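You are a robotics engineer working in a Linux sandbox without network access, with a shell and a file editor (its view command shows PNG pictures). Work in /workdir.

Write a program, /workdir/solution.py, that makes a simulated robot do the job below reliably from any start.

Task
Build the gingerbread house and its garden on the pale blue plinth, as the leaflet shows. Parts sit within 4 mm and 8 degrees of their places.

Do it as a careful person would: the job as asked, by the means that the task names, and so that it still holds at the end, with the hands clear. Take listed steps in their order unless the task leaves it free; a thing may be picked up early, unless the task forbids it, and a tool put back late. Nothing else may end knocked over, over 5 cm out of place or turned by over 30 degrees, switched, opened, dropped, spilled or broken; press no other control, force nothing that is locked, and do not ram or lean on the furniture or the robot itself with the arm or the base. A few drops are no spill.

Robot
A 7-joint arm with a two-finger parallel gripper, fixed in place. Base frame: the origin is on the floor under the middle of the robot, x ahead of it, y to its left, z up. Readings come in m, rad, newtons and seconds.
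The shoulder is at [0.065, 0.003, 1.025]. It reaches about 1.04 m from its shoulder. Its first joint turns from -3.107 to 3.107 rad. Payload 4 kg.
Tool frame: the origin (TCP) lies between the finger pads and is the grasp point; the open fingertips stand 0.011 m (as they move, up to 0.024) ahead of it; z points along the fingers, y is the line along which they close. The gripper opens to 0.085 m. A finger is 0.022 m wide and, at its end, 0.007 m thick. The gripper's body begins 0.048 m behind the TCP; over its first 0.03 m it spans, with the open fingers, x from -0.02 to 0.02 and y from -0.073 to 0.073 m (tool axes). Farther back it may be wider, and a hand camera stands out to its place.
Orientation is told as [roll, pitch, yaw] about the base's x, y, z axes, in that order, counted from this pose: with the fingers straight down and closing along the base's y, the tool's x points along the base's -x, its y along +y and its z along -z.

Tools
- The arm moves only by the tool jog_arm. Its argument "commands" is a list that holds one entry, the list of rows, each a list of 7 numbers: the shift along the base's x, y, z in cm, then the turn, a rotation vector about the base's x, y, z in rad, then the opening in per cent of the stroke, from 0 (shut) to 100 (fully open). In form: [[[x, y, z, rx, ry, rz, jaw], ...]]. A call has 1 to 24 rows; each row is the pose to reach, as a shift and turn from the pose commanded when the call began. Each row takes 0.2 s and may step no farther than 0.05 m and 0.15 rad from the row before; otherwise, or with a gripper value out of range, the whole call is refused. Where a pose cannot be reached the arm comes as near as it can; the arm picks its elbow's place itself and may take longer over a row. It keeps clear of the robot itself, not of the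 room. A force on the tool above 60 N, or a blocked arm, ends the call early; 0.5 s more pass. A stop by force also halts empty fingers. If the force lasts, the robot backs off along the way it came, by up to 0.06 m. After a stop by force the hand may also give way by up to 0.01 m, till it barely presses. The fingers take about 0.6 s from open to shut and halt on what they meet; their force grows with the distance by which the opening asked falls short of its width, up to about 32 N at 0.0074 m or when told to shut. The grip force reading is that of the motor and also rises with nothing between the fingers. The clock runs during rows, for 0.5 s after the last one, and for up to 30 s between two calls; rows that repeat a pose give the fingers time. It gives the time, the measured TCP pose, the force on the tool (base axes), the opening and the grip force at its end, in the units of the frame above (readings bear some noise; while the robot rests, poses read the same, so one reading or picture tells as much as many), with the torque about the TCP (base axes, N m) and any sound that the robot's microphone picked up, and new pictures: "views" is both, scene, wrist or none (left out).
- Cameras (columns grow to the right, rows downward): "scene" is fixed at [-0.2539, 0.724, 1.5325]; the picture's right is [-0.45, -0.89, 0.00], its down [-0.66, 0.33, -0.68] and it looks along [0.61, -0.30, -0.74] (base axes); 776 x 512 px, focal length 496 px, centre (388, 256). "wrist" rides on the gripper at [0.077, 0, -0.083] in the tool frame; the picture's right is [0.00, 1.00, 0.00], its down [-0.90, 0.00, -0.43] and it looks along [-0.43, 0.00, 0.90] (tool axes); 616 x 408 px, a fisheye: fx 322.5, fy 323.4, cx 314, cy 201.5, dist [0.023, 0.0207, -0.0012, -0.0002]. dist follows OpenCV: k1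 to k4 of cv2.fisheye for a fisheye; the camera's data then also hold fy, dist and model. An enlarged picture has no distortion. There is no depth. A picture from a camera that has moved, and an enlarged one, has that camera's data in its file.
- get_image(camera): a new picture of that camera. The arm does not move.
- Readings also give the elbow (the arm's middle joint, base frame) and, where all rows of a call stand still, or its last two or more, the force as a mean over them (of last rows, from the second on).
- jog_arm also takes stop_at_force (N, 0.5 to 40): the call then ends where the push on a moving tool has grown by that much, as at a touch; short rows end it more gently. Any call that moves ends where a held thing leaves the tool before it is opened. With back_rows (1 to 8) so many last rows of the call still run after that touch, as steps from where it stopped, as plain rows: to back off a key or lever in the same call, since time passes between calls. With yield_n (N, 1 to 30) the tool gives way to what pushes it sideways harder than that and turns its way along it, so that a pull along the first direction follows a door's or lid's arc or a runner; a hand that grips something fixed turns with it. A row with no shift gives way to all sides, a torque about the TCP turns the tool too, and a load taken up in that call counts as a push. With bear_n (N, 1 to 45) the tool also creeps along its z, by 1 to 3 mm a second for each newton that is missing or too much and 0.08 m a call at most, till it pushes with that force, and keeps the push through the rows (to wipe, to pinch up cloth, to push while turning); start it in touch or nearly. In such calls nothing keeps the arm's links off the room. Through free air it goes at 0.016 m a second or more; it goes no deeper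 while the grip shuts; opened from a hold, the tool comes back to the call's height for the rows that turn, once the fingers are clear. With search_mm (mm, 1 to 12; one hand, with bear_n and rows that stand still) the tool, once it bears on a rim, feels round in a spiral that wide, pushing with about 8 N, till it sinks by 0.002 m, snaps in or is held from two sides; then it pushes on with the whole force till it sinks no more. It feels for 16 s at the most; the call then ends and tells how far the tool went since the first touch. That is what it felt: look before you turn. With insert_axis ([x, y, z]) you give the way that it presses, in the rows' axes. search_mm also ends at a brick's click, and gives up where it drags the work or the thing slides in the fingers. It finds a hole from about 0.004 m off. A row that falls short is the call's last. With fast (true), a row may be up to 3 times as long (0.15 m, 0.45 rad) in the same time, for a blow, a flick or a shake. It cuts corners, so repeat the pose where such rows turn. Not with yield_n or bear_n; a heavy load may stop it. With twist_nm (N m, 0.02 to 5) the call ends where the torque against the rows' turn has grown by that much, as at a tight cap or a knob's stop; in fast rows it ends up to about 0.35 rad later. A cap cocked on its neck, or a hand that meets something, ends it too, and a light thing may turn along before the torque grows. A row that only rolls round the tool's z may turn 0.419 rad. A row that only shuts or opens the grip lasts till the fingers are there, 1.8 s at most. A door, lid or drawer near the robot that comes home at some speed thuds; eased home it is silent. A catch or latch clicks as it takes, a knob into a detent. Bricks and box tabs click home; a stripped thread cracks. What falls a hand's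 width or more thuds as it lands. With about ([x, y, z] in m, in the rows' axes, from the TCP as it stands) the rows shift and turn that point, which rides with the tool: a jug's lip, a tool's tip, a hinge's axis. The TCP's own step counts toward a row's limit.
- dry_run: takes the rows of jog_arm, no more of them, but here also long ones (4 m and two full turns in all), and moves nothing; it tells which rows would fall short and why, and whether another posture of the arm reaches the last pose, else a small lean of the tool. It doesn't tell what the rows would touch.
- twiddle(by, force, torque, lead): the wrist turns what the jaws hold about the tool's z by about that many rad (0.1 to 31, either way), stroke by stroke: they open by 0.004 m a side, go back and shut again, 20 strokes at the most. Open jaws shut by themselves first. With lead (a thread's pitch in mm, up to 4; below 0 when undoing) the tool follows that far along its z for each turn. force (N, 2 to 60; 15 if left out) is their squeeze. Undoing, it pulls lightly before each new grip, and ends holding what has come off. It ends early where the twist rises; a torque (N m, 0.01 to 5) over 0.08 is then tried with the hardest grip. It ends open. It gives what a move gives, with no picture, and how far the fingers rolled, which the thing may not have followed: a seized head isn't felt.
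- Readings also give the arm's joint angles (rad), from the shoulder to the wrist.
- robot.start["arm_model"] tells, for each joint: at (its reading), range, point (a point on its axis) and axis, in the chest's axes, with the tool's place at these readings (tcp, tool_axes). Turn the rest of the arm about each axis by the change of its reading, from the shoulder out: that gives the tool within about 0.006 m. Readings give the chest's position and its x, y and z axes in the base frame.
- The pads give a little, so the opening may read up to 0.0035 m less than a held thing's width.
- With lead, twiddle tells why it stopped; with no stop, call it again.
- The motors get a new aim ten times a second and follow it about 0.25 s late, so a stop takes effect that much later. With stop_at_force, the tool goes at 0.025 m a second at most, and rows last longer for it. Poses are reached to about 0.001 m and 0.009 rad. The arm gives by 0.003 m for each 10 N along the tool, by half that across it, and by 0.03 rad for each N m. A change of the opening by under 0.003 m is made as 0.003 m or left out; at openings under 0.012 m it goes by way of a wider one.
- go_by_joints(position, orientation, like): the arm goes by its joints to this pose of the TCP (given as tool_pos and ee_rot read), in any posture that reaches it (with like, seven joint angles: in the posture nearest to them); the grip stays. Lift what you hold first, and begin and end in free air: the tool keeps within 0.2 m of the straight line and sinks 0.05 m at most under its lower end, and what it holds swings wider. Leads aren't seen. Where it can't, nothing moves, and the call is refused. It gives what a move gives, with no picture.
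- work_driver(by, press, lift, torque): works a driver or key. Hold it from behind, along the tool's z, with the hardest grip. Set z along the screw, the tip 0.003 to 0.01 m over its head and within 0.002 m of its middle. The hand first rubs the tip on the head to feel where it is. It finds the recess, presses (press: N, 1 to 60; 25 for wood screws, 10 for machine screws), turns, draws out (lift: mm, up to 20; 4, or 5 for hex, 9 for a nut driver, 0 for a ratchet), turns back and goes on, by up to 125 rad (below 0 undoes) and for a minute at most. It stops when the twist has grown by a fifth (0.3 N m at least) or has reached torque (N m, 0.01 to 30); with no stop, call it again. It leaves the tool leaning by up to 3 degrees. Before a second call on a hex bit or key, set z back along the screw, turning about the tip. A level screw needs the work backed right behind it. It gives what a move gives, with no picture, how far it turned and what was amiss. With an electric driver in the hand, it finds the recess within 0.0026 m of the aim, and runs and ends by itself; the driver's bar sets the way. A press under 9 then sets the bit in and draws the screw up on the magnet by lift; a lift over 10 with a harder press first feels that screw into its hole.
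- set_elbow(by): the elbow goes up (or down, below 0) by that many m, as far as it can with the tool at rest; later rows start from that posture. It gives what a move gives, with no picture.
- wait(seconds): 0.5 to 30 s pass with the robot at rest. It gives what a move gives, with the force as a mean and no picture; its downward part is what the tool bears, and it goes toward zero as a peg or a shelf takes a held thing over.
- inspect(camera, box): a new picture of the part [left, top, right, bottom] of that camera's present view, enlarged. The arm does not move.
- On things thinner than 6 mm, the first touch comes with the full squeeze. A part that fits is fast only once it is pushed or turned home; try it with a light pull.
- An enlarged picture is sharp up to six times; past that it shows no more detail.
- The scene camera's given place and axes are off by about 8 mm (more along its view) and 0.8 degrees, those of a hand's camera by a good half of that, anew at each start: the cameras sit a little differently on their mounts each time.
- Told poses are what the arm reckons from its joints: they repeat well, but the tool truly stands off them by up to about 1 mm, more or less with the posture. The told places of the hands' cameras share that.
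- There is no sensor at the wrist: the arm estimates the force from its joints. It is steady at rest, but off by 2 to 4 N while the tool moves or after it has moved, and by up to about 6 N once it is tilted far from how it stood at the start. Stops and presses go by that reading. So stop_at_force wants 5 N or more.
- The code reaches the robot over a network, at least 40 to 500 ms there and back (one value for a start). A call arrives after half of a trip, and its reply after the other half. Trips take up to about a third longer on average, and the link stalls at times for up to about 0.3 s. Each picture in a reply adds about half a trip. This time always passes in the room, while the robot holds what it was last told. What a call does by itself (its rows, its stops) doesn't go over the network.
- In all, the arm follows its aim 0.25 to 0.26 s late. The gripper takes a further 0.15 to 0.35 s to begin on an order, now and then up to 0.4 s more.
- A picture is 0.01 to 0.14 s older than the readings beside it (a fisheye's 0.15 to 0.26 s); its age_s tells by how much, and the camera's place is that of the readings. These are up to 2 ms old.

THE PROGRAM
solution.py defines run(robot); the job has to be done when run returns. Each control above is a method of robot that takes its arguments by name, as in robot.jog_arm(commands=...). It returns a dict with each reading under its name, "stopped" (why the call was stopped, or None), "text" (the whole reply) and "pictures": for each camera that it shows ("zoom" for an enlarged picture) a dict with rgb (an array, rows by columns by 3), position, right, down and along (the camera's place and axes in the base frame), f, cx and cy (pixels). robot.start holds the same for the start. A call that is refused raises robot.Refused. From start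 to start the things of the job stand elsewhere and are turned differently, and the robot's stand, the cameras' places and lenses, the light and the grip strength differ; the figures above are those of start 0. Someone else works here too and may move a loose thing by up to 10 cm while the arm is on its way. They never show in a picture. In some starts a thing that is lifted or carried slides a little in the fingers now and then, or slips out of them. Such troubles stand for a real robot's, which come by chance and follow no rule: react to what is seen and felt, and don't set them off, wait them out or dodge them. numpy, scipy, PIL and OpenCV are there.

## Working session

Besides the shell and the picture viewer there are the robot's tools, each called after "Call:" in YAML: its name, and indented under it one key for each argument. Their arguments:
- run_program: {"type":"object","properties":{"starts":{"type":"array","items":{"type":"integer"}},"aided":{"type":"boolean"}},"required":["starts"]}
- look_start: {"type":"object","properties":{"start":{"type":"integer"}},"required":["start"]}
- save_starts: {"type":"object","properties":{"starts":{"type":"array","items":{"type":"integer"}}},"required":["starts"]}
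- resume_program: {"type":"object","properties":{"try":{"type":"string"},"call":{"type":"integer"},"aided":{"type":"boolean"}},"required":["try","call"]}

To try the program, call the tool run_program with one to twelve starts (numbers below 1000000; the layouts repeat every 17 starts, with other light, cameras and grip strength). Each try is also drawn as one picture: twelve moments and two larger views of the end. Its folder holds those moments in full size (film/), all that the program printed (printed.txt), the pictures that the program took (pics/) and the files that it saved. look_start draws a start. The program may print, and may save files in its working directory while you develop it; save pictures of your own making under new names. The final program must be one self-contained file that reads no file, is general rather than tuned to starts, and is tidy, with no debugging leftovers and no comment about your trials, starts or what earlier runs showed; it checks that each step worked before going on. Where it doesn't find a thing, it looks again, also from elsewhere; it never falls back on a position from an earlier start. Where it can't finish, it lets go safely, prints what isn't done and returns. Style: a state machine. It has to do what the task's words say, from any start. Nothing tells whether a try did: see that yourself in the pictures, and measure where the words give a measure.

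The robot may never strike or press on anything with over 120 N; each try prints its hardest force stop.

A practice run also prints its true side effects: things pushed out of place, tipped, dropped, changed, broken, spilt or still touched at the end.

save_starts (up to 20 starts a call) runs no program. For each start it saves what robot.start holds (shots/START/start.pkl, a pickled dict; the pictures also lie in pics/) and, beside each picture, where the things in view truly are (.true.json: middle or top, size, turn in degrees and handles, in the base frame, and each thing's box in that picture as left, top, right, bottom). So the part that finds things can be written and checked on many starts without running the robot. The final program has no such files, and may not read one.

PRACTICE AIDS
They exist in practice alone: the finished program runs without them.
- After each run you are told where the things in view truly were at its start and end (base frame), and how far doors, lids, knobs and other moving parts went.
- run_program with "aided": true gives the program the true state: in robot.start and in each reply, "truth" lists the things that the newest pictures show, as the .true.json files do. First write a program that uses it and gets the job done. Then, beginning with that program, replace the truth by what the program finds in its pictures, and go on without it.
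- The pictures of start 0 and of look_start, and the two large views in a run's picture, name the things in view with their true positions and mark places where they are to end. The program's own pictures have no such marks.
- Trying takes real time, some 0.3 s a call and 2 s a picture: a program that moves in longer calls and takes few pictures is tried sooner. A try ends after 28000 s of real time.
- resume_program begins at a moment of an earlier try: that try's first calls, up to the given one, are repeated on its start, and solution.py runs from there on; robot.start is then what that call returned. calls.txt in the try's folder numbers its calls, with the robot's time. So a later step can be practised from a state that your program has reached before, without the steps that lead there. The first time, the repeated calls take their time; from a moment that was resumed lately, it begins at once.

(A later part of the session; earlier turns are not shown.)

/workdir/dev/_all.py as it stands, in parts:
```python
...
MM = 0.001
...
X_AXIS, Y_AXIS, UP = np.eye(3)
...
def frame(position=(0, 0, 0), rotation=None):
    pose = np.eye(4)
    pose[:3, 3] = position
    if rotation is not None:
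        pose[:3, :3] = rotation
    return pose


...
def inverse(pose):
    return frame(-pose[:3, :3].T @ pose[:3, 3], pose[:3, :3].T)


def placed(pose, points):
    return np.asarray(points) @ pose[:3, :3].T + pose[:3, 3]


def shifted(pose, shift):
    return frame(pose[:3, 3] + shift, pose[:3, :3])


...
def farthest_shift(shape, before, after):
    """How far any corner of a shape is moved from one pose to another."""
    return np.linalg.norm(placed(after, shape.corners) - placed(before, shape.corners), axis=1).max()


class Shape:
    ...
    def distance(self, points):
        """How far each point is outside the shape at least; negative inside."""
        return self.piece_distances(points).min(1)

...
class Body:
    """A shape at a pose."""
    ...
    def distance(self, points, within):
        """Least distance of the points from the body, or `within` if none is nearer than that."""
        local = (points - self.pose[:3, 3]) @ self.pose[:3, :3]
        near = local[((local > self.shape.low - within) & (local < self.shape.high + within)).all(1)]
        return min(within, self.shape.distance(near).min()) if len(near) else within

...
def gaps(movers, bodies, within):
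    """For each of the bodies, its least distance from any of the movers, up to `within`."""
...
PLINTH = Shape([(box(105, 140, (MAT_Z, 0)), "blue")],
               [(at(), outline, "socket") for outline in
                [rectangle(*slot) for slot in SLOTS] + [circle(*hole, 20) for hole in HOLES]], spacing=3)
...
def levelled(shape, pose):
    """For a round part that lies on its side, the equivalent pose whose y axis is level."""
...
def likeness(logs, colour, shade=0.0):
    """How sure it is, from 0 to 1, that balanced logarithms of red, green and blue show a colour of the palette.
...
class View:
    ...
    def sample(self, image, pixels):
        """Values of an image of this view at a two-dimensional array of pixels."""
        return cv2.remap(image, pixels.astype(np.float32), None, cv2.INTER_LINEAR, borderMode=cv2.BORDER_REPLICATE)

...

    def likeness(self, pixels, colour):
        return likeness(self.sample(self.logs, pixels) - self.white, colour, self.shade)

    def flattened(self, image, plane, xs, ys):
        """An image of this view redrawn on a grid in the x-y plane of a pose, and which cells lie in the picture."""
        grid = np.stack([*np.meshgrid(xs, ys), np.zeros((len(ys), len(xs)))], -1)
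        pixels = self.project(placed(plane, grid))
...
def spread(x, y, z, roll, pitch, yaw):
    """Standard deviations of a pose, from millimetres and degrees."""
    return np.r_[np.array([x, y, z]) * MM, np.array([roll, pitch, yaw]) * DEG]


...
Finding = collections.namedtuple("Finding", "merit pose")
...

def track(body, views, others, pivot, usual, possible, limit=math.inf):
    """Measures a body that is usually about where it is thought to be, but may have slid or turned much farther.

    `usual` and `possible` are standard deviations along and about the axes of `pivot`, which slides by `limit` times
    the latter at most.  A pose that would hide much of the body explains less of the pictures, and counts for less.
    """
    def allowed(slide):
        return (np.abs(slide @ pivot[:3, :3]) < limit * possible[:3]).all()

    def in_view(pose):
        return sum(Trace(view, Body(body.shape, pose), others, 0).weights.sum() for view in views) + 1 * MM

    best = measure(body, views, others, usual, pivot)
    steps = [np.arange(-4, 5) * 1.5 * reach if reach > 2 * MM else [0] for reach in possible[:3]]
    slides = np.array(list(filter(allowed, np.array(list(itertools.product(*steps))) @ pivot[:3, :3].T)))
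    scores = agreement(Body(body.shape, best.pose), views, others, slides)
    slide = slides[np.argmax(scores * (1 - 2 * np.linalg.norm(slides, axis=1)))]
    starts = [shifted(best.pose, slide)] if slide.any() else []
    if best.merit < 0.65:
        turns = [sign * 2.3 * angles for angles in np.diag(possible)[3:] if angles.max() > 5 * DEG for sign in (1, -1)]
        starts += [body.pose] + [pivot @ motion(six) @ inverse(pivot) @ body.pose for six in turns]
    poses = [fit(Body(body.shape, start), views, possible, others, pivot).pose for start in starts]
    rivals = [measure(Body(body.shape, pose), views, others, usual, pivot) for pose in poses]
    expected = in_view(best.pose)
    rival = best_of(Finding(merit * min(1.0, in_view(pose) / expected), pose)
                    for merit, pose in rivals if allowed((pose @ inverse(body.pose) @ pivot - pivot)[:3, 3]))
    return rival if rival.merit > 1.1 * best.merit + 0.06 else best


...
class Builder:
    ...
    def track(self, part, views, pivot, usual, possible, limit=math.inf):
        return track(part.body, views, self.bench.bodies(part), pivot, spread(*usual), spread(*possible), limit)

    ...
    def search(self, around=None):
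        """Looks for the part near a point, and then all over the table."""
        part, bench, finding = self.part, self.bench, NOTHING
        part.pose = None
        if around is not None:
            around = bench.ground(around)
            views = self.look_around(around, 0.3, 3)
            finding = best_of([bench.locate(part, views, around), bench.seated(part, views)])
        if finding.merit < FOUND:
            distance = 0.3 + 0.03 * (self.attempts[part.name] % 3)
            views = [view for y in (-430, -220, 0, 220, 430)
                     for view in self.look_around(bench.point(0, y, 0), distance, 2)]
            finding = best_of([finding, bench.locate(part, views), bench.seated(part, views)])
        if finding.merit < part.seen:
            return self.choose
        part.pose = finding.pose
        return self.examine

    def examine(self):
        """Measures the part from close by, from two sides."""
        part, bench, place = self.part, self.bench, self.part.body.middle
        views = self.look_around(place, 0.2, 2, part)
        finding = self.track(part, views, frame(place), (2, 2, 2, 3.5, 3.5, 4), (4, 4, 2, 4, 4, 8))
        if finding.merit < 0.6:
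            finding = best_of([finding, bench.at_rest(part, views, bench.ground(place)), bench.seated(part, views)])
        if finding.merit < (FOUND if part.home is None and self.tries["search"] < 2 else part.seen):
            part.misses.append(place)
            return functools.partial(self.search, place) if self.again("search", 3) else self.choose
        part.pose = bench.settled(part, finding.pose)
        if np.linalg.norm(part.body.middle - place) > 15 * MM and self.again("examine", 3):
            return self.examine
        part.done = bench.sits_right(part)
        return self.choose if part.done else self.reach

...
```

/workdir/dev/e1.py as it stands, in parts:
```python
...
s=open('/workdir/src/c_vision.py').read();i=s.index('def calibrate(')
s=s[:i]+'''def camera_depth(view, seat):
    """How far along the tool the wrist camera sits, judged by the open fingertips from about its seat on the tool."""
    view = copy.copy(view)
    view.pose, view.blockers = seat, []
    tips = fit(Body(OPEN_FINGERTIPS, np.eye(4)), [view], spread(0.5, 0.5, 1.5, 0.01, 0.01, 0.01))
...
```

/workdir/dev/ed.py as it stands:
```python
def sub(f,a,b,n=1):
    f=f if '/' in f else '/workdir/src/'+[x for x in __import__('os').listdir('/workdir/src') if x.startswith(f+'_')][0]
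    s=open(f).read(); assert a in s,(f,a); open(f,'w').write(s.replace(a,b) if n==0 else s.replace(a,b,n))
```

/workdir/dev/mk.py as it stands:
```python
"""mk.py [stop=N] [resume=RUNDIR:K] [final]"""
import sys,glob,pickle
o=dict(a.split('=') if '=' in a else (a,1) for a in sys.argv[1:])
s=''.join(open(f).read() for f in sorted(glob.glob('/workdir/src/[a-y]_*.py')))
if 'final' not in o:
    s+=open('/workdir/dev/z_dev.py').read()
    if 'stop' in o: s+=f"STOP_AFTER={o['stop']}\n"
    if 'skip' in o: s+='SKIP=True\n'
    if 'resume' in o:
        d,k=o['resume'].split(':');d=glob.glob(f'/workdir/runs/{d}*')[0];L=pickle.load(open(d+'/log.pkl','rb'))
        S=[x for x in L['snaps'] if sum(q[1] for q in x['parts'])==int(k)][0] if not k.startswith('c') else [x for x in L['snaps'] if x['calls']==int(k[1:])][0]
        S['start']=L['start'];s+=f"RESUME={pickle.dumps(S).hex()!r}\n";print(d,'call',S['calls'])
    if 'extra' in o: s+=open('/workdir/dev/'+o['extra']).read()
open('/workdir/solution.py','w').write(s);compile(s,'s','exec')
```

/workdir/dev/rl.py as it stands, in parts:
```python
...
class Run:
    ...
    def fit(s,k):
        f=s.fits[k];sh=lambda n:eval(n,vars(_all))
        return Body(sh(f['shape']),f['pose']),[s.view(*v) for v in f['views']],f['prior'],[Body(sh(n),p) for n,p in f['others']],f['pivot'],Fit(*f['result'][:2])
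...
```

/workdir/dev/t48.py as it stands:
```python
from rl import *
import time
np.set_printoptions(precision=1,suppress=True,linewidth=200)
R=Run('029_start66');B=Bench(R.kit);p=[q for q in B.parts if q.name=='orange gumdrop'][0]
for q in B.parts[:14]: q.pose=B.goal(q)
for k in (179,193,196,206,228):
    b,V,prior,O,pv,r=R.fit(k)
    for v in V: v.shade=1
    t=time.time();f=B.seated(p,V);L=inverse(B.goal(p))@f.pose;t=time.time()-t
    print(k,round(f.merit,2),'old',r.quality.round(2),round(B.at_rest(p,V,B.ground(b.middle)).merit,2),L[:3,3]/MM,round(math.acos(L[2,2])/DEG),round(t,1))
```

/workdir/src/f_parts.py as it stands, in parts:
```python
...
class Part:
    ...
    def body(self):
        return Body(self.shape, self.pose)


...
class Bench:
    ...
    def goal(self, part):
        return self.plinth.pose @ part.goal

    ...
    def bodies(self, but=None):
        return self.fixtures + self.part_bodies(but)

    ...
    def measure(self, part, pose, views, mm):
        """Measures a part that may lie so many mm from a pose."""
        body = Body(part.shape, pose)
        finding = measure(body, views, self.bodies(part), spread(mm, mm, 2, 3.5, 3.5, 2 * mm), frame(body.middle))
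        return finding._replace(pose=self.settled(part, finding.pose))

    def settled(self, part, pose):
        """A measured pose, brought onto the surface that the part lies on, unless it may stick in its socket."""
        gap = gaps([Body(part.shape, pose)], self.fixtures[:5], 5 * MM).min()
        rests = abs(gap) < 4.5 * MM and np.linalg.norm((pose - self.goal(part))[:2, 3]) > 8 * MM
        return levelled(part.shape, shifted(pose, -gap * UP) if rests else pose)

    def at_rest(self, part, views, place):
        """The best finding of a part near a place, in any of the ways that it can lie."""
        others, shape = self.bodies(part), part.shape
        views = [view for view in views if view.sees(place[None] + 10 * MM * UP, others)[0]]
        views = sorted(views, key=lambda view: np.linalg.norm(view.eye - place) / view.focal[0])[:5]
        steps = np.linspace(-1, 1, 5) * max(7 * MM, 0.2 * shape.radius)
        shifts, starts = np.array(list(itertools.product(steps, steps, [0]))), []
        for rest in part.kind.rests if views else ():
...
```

```bash
cd /workdir/dev; python - <<'E'
from ed import sub
sub('f','''        finding = measure(body, views, self.bodies(part), spread(mm, mm, 2, 3.5, 3.5, 2 * mm), frame(body.middle))
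        return finding._replace(pose=self.settled(part, finding.pose))

    def settled(self, part, pose):
        """A measured pose, brought onto the surface that the part lies on, unless it may stick in its socket."""
        gap = gaps([Body(part.shape, pose)], self.fixtures[:5], 5 * MM).min()
        rests = abs(gap) < 4.5 * MM and np.linalg.norm((pose - self.goal(part))[:2, 3]) > 8 * MM
        return levelled(part.shape, shifted(pose, -gap * UP) if rests else pose)
''','''        finding = measure(body, views, self.bodies(part), spread(mm, mm, 2, 3.5, 3.5, 2 * mm), frame(body.middle))
        return self.settled(part, finding)

    def settled(self, part, finding):
        """A finding, brought onto the surface that the part lies on, unless the part may stick in its socket.

        One that has the part sunk into the plinth beside that socket counts for less.
        """
        (merit, pose), shape = finding, part.shape
        gap = gaps([Body(shape, pose)], self.fixtures[:5], 5 * MM).min()
        if abs(gap) < 4.5 * MM and np.linalg.norm((pose - self.goal(part))[:2, 3]) > 8 * MM:
            pose = shifted(pose, -gap * UP)
        corners = placed(inverse(self.plinth.pose) @ pose, shape.corners)
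        sunk = (PLINTH.distance(corners) < -1.5 * MM) & (shape.distance(placed(inverse(part.goal), corners)) > 3 * MM)
        return Finding(merit / 2 if sunk.any() else merit, levelled(shape, pose))
''')
sub('i','''        finding = self.track(part, views, frame(place), (2, 2, 2, 3.5, 3.5, 4), (4, 4, 2, 4, 4, 8))
''','''        finding = bench.settled(part, self.track(part, views, frame(place), (2, 2, 2, 3.5, 3.5, 4), (4, 4, 2, 4, 4, 8)))
''')
sub('i','part.pose = bench.settled(part, finding.pose)','part.pose = finding.pose')
E
sed -i "s/'old',r.quality.round(2)/'old',round(B.settled(p,Finding(r.quality,r.pose)).merit,2)/" t48.py; python t48.py; awk 'length>120' ../src/*.py; cd ..; python dev/mk.py; grep -c . runs/029_start72/log.txt; grep -n "review\|examine\|confirm" runs/029_start72/log.txt | tail -42 | head -26 | sed 's/  */ /g' | cut -c1-130
```

```text
179 0.5 old 0.22 0.25 [ 1.1  1.1 11.4] 27 0.7
193 0.59 old 0.15 0.22 [ 1.2  1.6 10.5] 28 0.5
196 0.48 old 0.25 0.23 [ 0.8  1.6 10.3] 27 0.6
206 0.27 old 0.23 0.23 [ 4.7  0.5 10.9] 27 0.5
228 0.48 old 0.12 0.3 [-2.5  0.1  8.8] 34 0.4
558
467: fit207 confirm CANDY m0.43 d[-0.1 -0.1 1.1][-0.2 -0.3 0. ]
489: fit218 confirm FENCE m0.51 d[ 0.1 -0.2 1.4][ 0. 0. -0.]
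511: fit229 confirm FENCE m0.49 d[-0.8 -0.1 1.6][ 0.2 1.1 -0. ]
513:[854 t1247 c115] review w15.8 g0.0 F[ 0. -1. -3.] 
514: fit230 review PLINTH m0.56 d[-0. 0.3 0. ][ 0. -0. -0.]
515: fit231 review PLINTH m0.56 d[-0. 0.3 0. ][ 0. -0. -0.]
516: fit232 confirm PANEL m0.52 d[0.5 0.7 0.3][ 0.3 -0.3 -0.1]
517: fit233 confirm PANEL m0.53 d[ 0.2 1. -0.3][-0.6 0.2 0.1]
518: fit234 confirm ROLL m0.59 d[0. 0.3 0.4][ 2.1 0.1 -0. ]
519: fit235 confirm CHIMNEY m0.10 d[ 0.1 0.3 -0.5][0.3 0.3 0.2]
520: fit236 confirm LIGHT_TREE m0.51 d[-0.4 0.2 -0.2][0. 0. 0.2]
521: fit237 confirm LIGHT_TREE m0.55 d[ 0.3 -0.1 -0.8][-0.1 0. 0.1]
522: fit238 confirm DOOR m0.57 d[-1.1 0.3 -1.4][ 0.2 1. -0.4]
523: fit239 confirm FIGURE m0.55 d[ 1.1 0.1 -0.8][-0.5 -0.2 -0.8]
524: fit240 confirm ORANGE_GUMDROP m0.62 d[ 0. 0.3 -0.9][0.1 0.5 0.1]
525: fit241 confirm PURPLE_GUMDROP m0.80 d[ 0. 0.6 -0.3][0.8 1. 0.1]
526: fit242 confirm CANDY m0.36 d[0.5 0.2 0.2][-0.5 -0.2 -0.2]
527: fit243 confirm CANDY m0.35 d[0.1 0. 0.6][-0.1 0.1 -0.3]
528: fit244 confirm FENCE m0.35 d[-0.4 -0.8 -0.1][-3.7 0.2 -0.1]
529: fit245 confirm FENCE m0.35 d[ 0.9 -0.6 -1. ][-2.3 -0.3 -0.4]
531:[878 t1287 c127] examine chimney w15.8 g0.0 F[ 1. 0. -1.] 
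532: fit246 examine CHIMNEY m0.41 d[0.3 0.2 0.4][ 0.3 0.2 -0.1]
536:[887 t1314 c128] review w15.8 g0.0 F[ 0. 1. -1.] 
537: fit247 review PLINTH m0.55 d[-0. 0.3 0. ][ 0. -0. 0.]
538: fit248 review PLINTH m0.55 d[-0. 0.3 0. ][ 0. -0. 0.]
539: fit249 confirm PANEL m0.53 d[0. 0.3 0.1][ 0. -0.2 0.1]
```

```bash
cd /workdir; grep -H "CHIMNEY m" runs/02[89]*/log.txt | awk '{split($1,a,"/"); k=substr(a[2],1,3) substr(a[2],10); for(i=1;i<=NF;i++) if($i ~ /^m[01]\./) s[k]=s[k]" "substr($(i-2),1,7)":"substr($i,3)} END{for(k in s) print k, s[k]}' | sort | cut -c1-200; cd dev; python rl.py 029_start72 235 246 c=4 s=380
```

```text
02844  examine:.47 sight_p:.57 sight_p:.64 sight_h:.65 sight_h:.68 sight_h:.68 confirm:.70 confirm:.56
02853  examine:.49 sight_p:.57 sight_p:.67 sight_h:.63 sight_h:.64 sight_h:.62 confirm:.67 confirm:.59 confirm:.55
02859  examine:.54 sight_p:.78 sight_p:.75 sight_h:.72 sight_h:.75 sight_h:.70 confirm:.72 confirm:.59
02860  examine:.53 sight_p:.50 sight_p:.42 sight_h:.73 sight_h:.67 sight_h:.65 confirm:.59 confirm:.62
02861  examine:.47 sight_p:.60 sight_p:.68 sight_h:.73 sight_h:.75 sight_h:.68 confirm:.70 confirm:.40
02862  examine:.37 sight_p:.71 sight_p:.75 sight_h:.69 sight_h:.75 sight_h:.69 confirm:.64 confirm:.25 examine:.22 examine:.39 confirm:.30
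02863  examine:.46 sight_p:.57 sight_p:.64 sight_h:.72 sight_h:.72 sight_h:.69 confirm:.74 confirm:.36
02864  examine:.59 sight_p:.71 sight_p:.72 sight_h:.66 sight_h:.74 sight_h:.66 confirm:.77 confirm:.41
02865  examine:.38 sight_p:.34 sight_p:.52 sight_h:.68 sight_h:.68 sight_h:.65 confirm:.69 confirm:.56
02866  examine:.51 sight_p:.68 sight_p:.75 sight_h:.54 sight_h:.66 sight_h:.63 confirm:.66
02963  examine:.55 sight_p:.61 sight_p:.64 sight_h:.74 sight_h:.74 sight_h:.64 confirm:.72 confirm:.35
02966  examine:.54 sight_p:.70 sight_p:.76 sight_h:.61 sight_h:.70 sight_h:.66 confirm:.75 confirm:.57 sight_p:.84 sight_p:.80 sight_h:.76 sight_h:.74 sight_h:.69 examine:.52 sight_p:.59 sight_p:.66 s
02967  examine:.51 sight_p:.42 sight_p:.48 sight_h:.70 sight_h:.74 sight_h:.69 confirm:.69 confirm:.42
02968  examine:.52 sight_p:.81 sight_p:.81 sight_h:.72 sight_h:.66 sight_h:.55 confirm:.65 confirm:.53
02969  examine:.42 sight_p:.52 sight_p:.55 sight_h:.75 sight_h:.76 sight_h:.71 confirm:.77 confirm:.58
02970  examine:.48 sight_p:.57 sight_p:.69 sight_h:.75 sight_h:.74 sight_h:.68 confirm:.79 confirm:.55
02971  examine:.66 sight_p:.73 sight_p:.76 sight_h:.74 sight_h:.72 sight_h:.68 confirm:.72 confirm:.52
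02972  examine:.63 sight_p:.49 sight_p:.46 sight_h:.71 sight_h:.65 sight_h:.57 confirm:.74 confirm:.10 examine:.41 confirm:.20 examine:.71
02973  examine:.45 sight_p:.55 sight_p:.64 sight_h:.72 sight_h:.71 sight_h:.68 confirm:.69 confirm:.59
02974  examine:.70 sight_p:.83 sight_p:.85 sight_h:.26 sight_h:.32 sight_h:.32 examine:.62 sight_p:.63 sight_p:.58 sight_h:.55 sight_h:.57 sight_h:.62 confirm:.56 confirm:.57
```

View /workdir/pics/m.png

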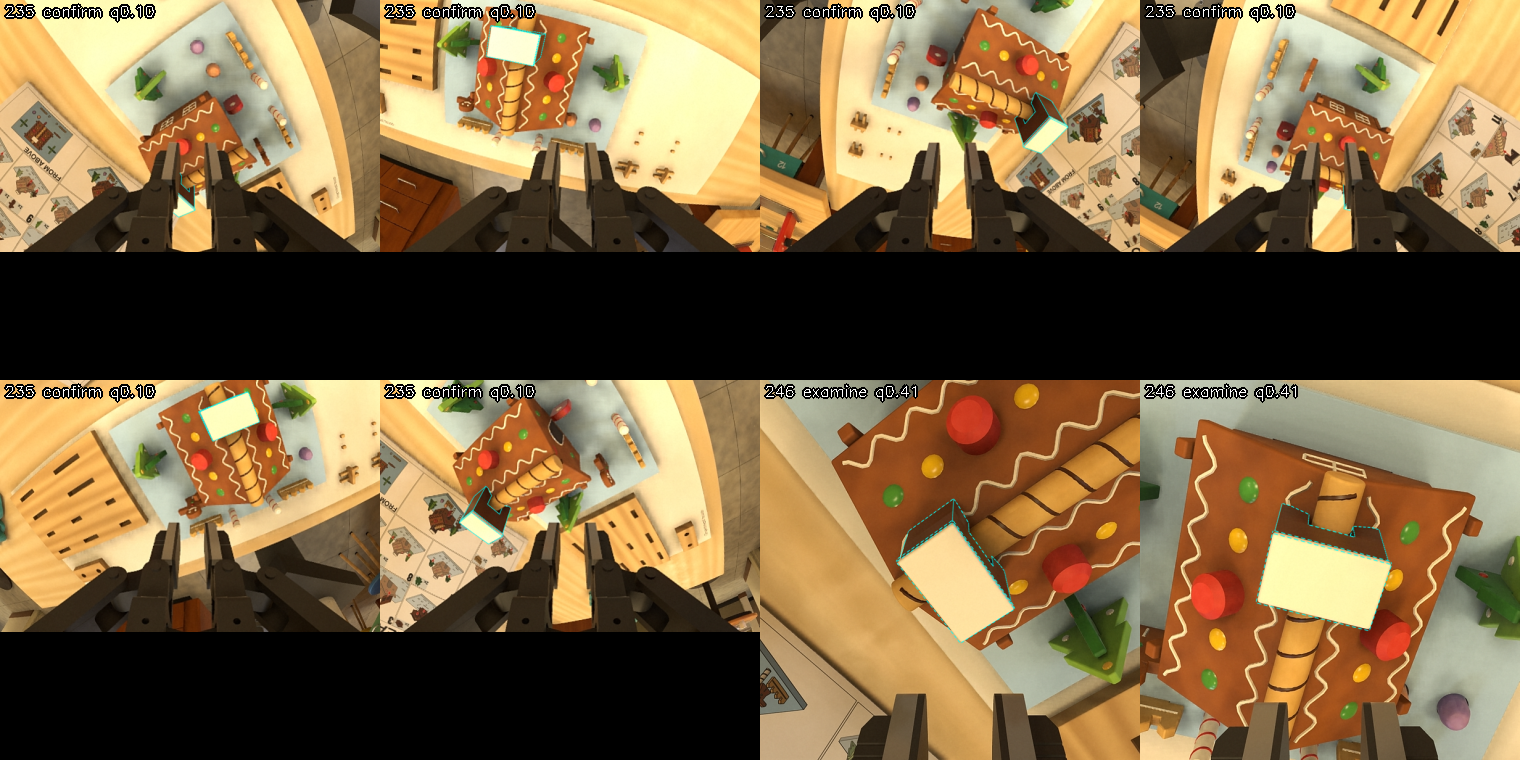

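```bash
cd /workdir/dev; python - <<'E'
from ed import sub
sub('c','''    def likeness(self, pixels, colour):
        return likeness(self.sample(self.logs, pixels) - self.white, colour, self.shade)
''','''    def likeness(self, pixels, colour):
        """How sure it is that pixels show a colour; those that are overexposed may well be icing."""
        logs = self.sample(self.logs, pixels)
        glare = 0.6 * (logs.max(-1) > math.log(258)) if colour == "icing" else 0
        return np.maximum(likeness(logs - self.white, colour, self.shade), glare)
''')
E
cat > t49.py <<'E'
from rl import *
np.set_printoptions(precision=1,suppress=True,linewidth=200)
for d in sorted(glob.glob('/workdir/runs/028*')+glob.glob('/workdir/runs/029*')):
    R=Run(os.path.basename(d));s=''
    for k,f in enumerate(R.fits):
        if f['shape'] in('CHIMNEY',) and f['who'] in ('confirm','examine') or f['shape']=='CANDY' and (f['state'] in ('review','reach')):
            b,V,prior,O,pv,r=R.fit(k)
            for v in V: v.shade=f['shade']
            m,p=track(b,V,O,pv,prior,f['possible'])
            s+=f" {f['shape'][:2]}{f['state'][:3]} {r.quality:.2f}>{m:.2f}"+(f"({farthest_shift(b.shape,p,r.pose)/MM:.1f})" if farthest_shift(b.shape,p,r.pose)>.3*MM else '')
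    print(os.path.basename(d)[-2:],s.replace(' 0.',' .').replace('>0.','>.'))
E
timeout 550 python t49.py
```

```text
44  CHexa .47>.47 CHche .70>.70 CArea .47>.47 CArea .48>.48 CHrev .56>.58 CArev .55>.55 CArev .50>.50
53  CHexa .49>.49 CHche .67>.67 CArea .51>.51 CArea .49>.49 CHrev .59>.59 CArev .51>.51 CArev .49>.49 CHrev .55>.55 CArev .55>.55 CArev .56>.56
59  CHexa .54>.54 CHche .72>.72 CArea .48>.48 CArea .48>.48 CHrev .59>.59 CArev .50>.50 CArev .54>.54
60  CHexa .53>.53 CHche .59>.59 CArea .67>.67 CArea .50>.50 CHrev .62>.62 CArev .47>.47 CArev .54>.54
61  CHexa .47>.47 CHche .70>.70 CArea .42>.42 CArea .45>.45 CHrev .40>.46 CArev .47>.47 CArev .46>.46
62  CHexa .37>.45 CHche .64>.70 CArea .66>.66 CArea .52>.52 CHrev .25>.43 CArev .43>.42 CArev .50>.50 CHexa .22>.43 CHexa .39>.55 CHrev .30>.39 CArev .37>.38 CArev .46>.47
63  CHexa .46>.46 CHche .74>.74 CArea .46>.46 CArea .57>.57 CHrev .36>.44 CArev .43>.44 CArev .47>.48
64  CHexa .59>.59 CHche .77>.77 CArea .66>.66 CArea .57>.57 CHrev .41>.48 CArev .40>.43 CArev .45>.48
65  CHexa .38>.38 CHche .69>.69 CArea .46>.46 CArea .58>.58 CHrev .56>.56 CArev .41>.41 CArev .46>.46
66  CHexa .51>.51 CHche .66>.66 CArea .47>.47
63  CHexa .55>.55 CHche .72>.72 CArea .46>.46 CArea .56>.56 CHrev .35>.43 CArev .44>.44 CArev .51>.51
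66  CHexa .54>.54 CHche .75>.75 CArea .47>.47 CArea .60>.60 CHrev .57>.57 CArev .45>.45 CArev .48>.48 CHexa .52>.52 CHche .73>.73 CHrev .53>.53 CArev .43>.43 CArev .50>.50
67  CHexa .51>.51 CHche .69>.69 CArea .49>.49 CArea .47>.47 CHrev .42>.46 CArev .47>.48 CArev .54>.54
68  CHexa .52>.52 CHche .65>.65 CArea .48>.48 CArea .55>.55 CHrev .53>.53 CArev .53>.53 CArev .56>.56
69  CHexa .42>.42 CHche .77>.77 CArea .64>.64 CArea .50>.50 CHrev .58>.58 CArev .53>.53 CArev .55>.55
70  CHexa .48>.48 CHche .79>.79 CArea .49>.49 CArea .49>.49 CHrev .55>.55 CArev .51>.51 CArev .51>.51
71  CHexa .66>.66 CHche .72>.72 CArea .46>.46 CArea .61>.61 CHrev .52>.55 CArev .48>.48 CArev .47>.47
72  CHexa .63>.63 CHche .74>.74 CArea .49>.49 CArea .55>.55 CHrev .10>.35 CArev .36>.44 CArev .35>.42 CHexa .41>.58 CHrev .20>.36 CArev .39>.41(0.3) CArev .37>.41 CHexa .71>.71
73  CHexa .45>.45 CHche .69>.69 CArea .47>.47 CArea .53>.53 CHrev .59>.59 CArev .52>.52 CArev .55>.55
74  CHexa .70>.70 CHexa .62>.62 CHche .56>.56 CArea .42>.42 CArea .45>.45 CHrev .57>.57 CArev .56>.56 CArev .55>.55
```

```bash
cd /workdir; python dev/mk.py; awk 'length>120' src/*.py
```

```text
(no output)
```

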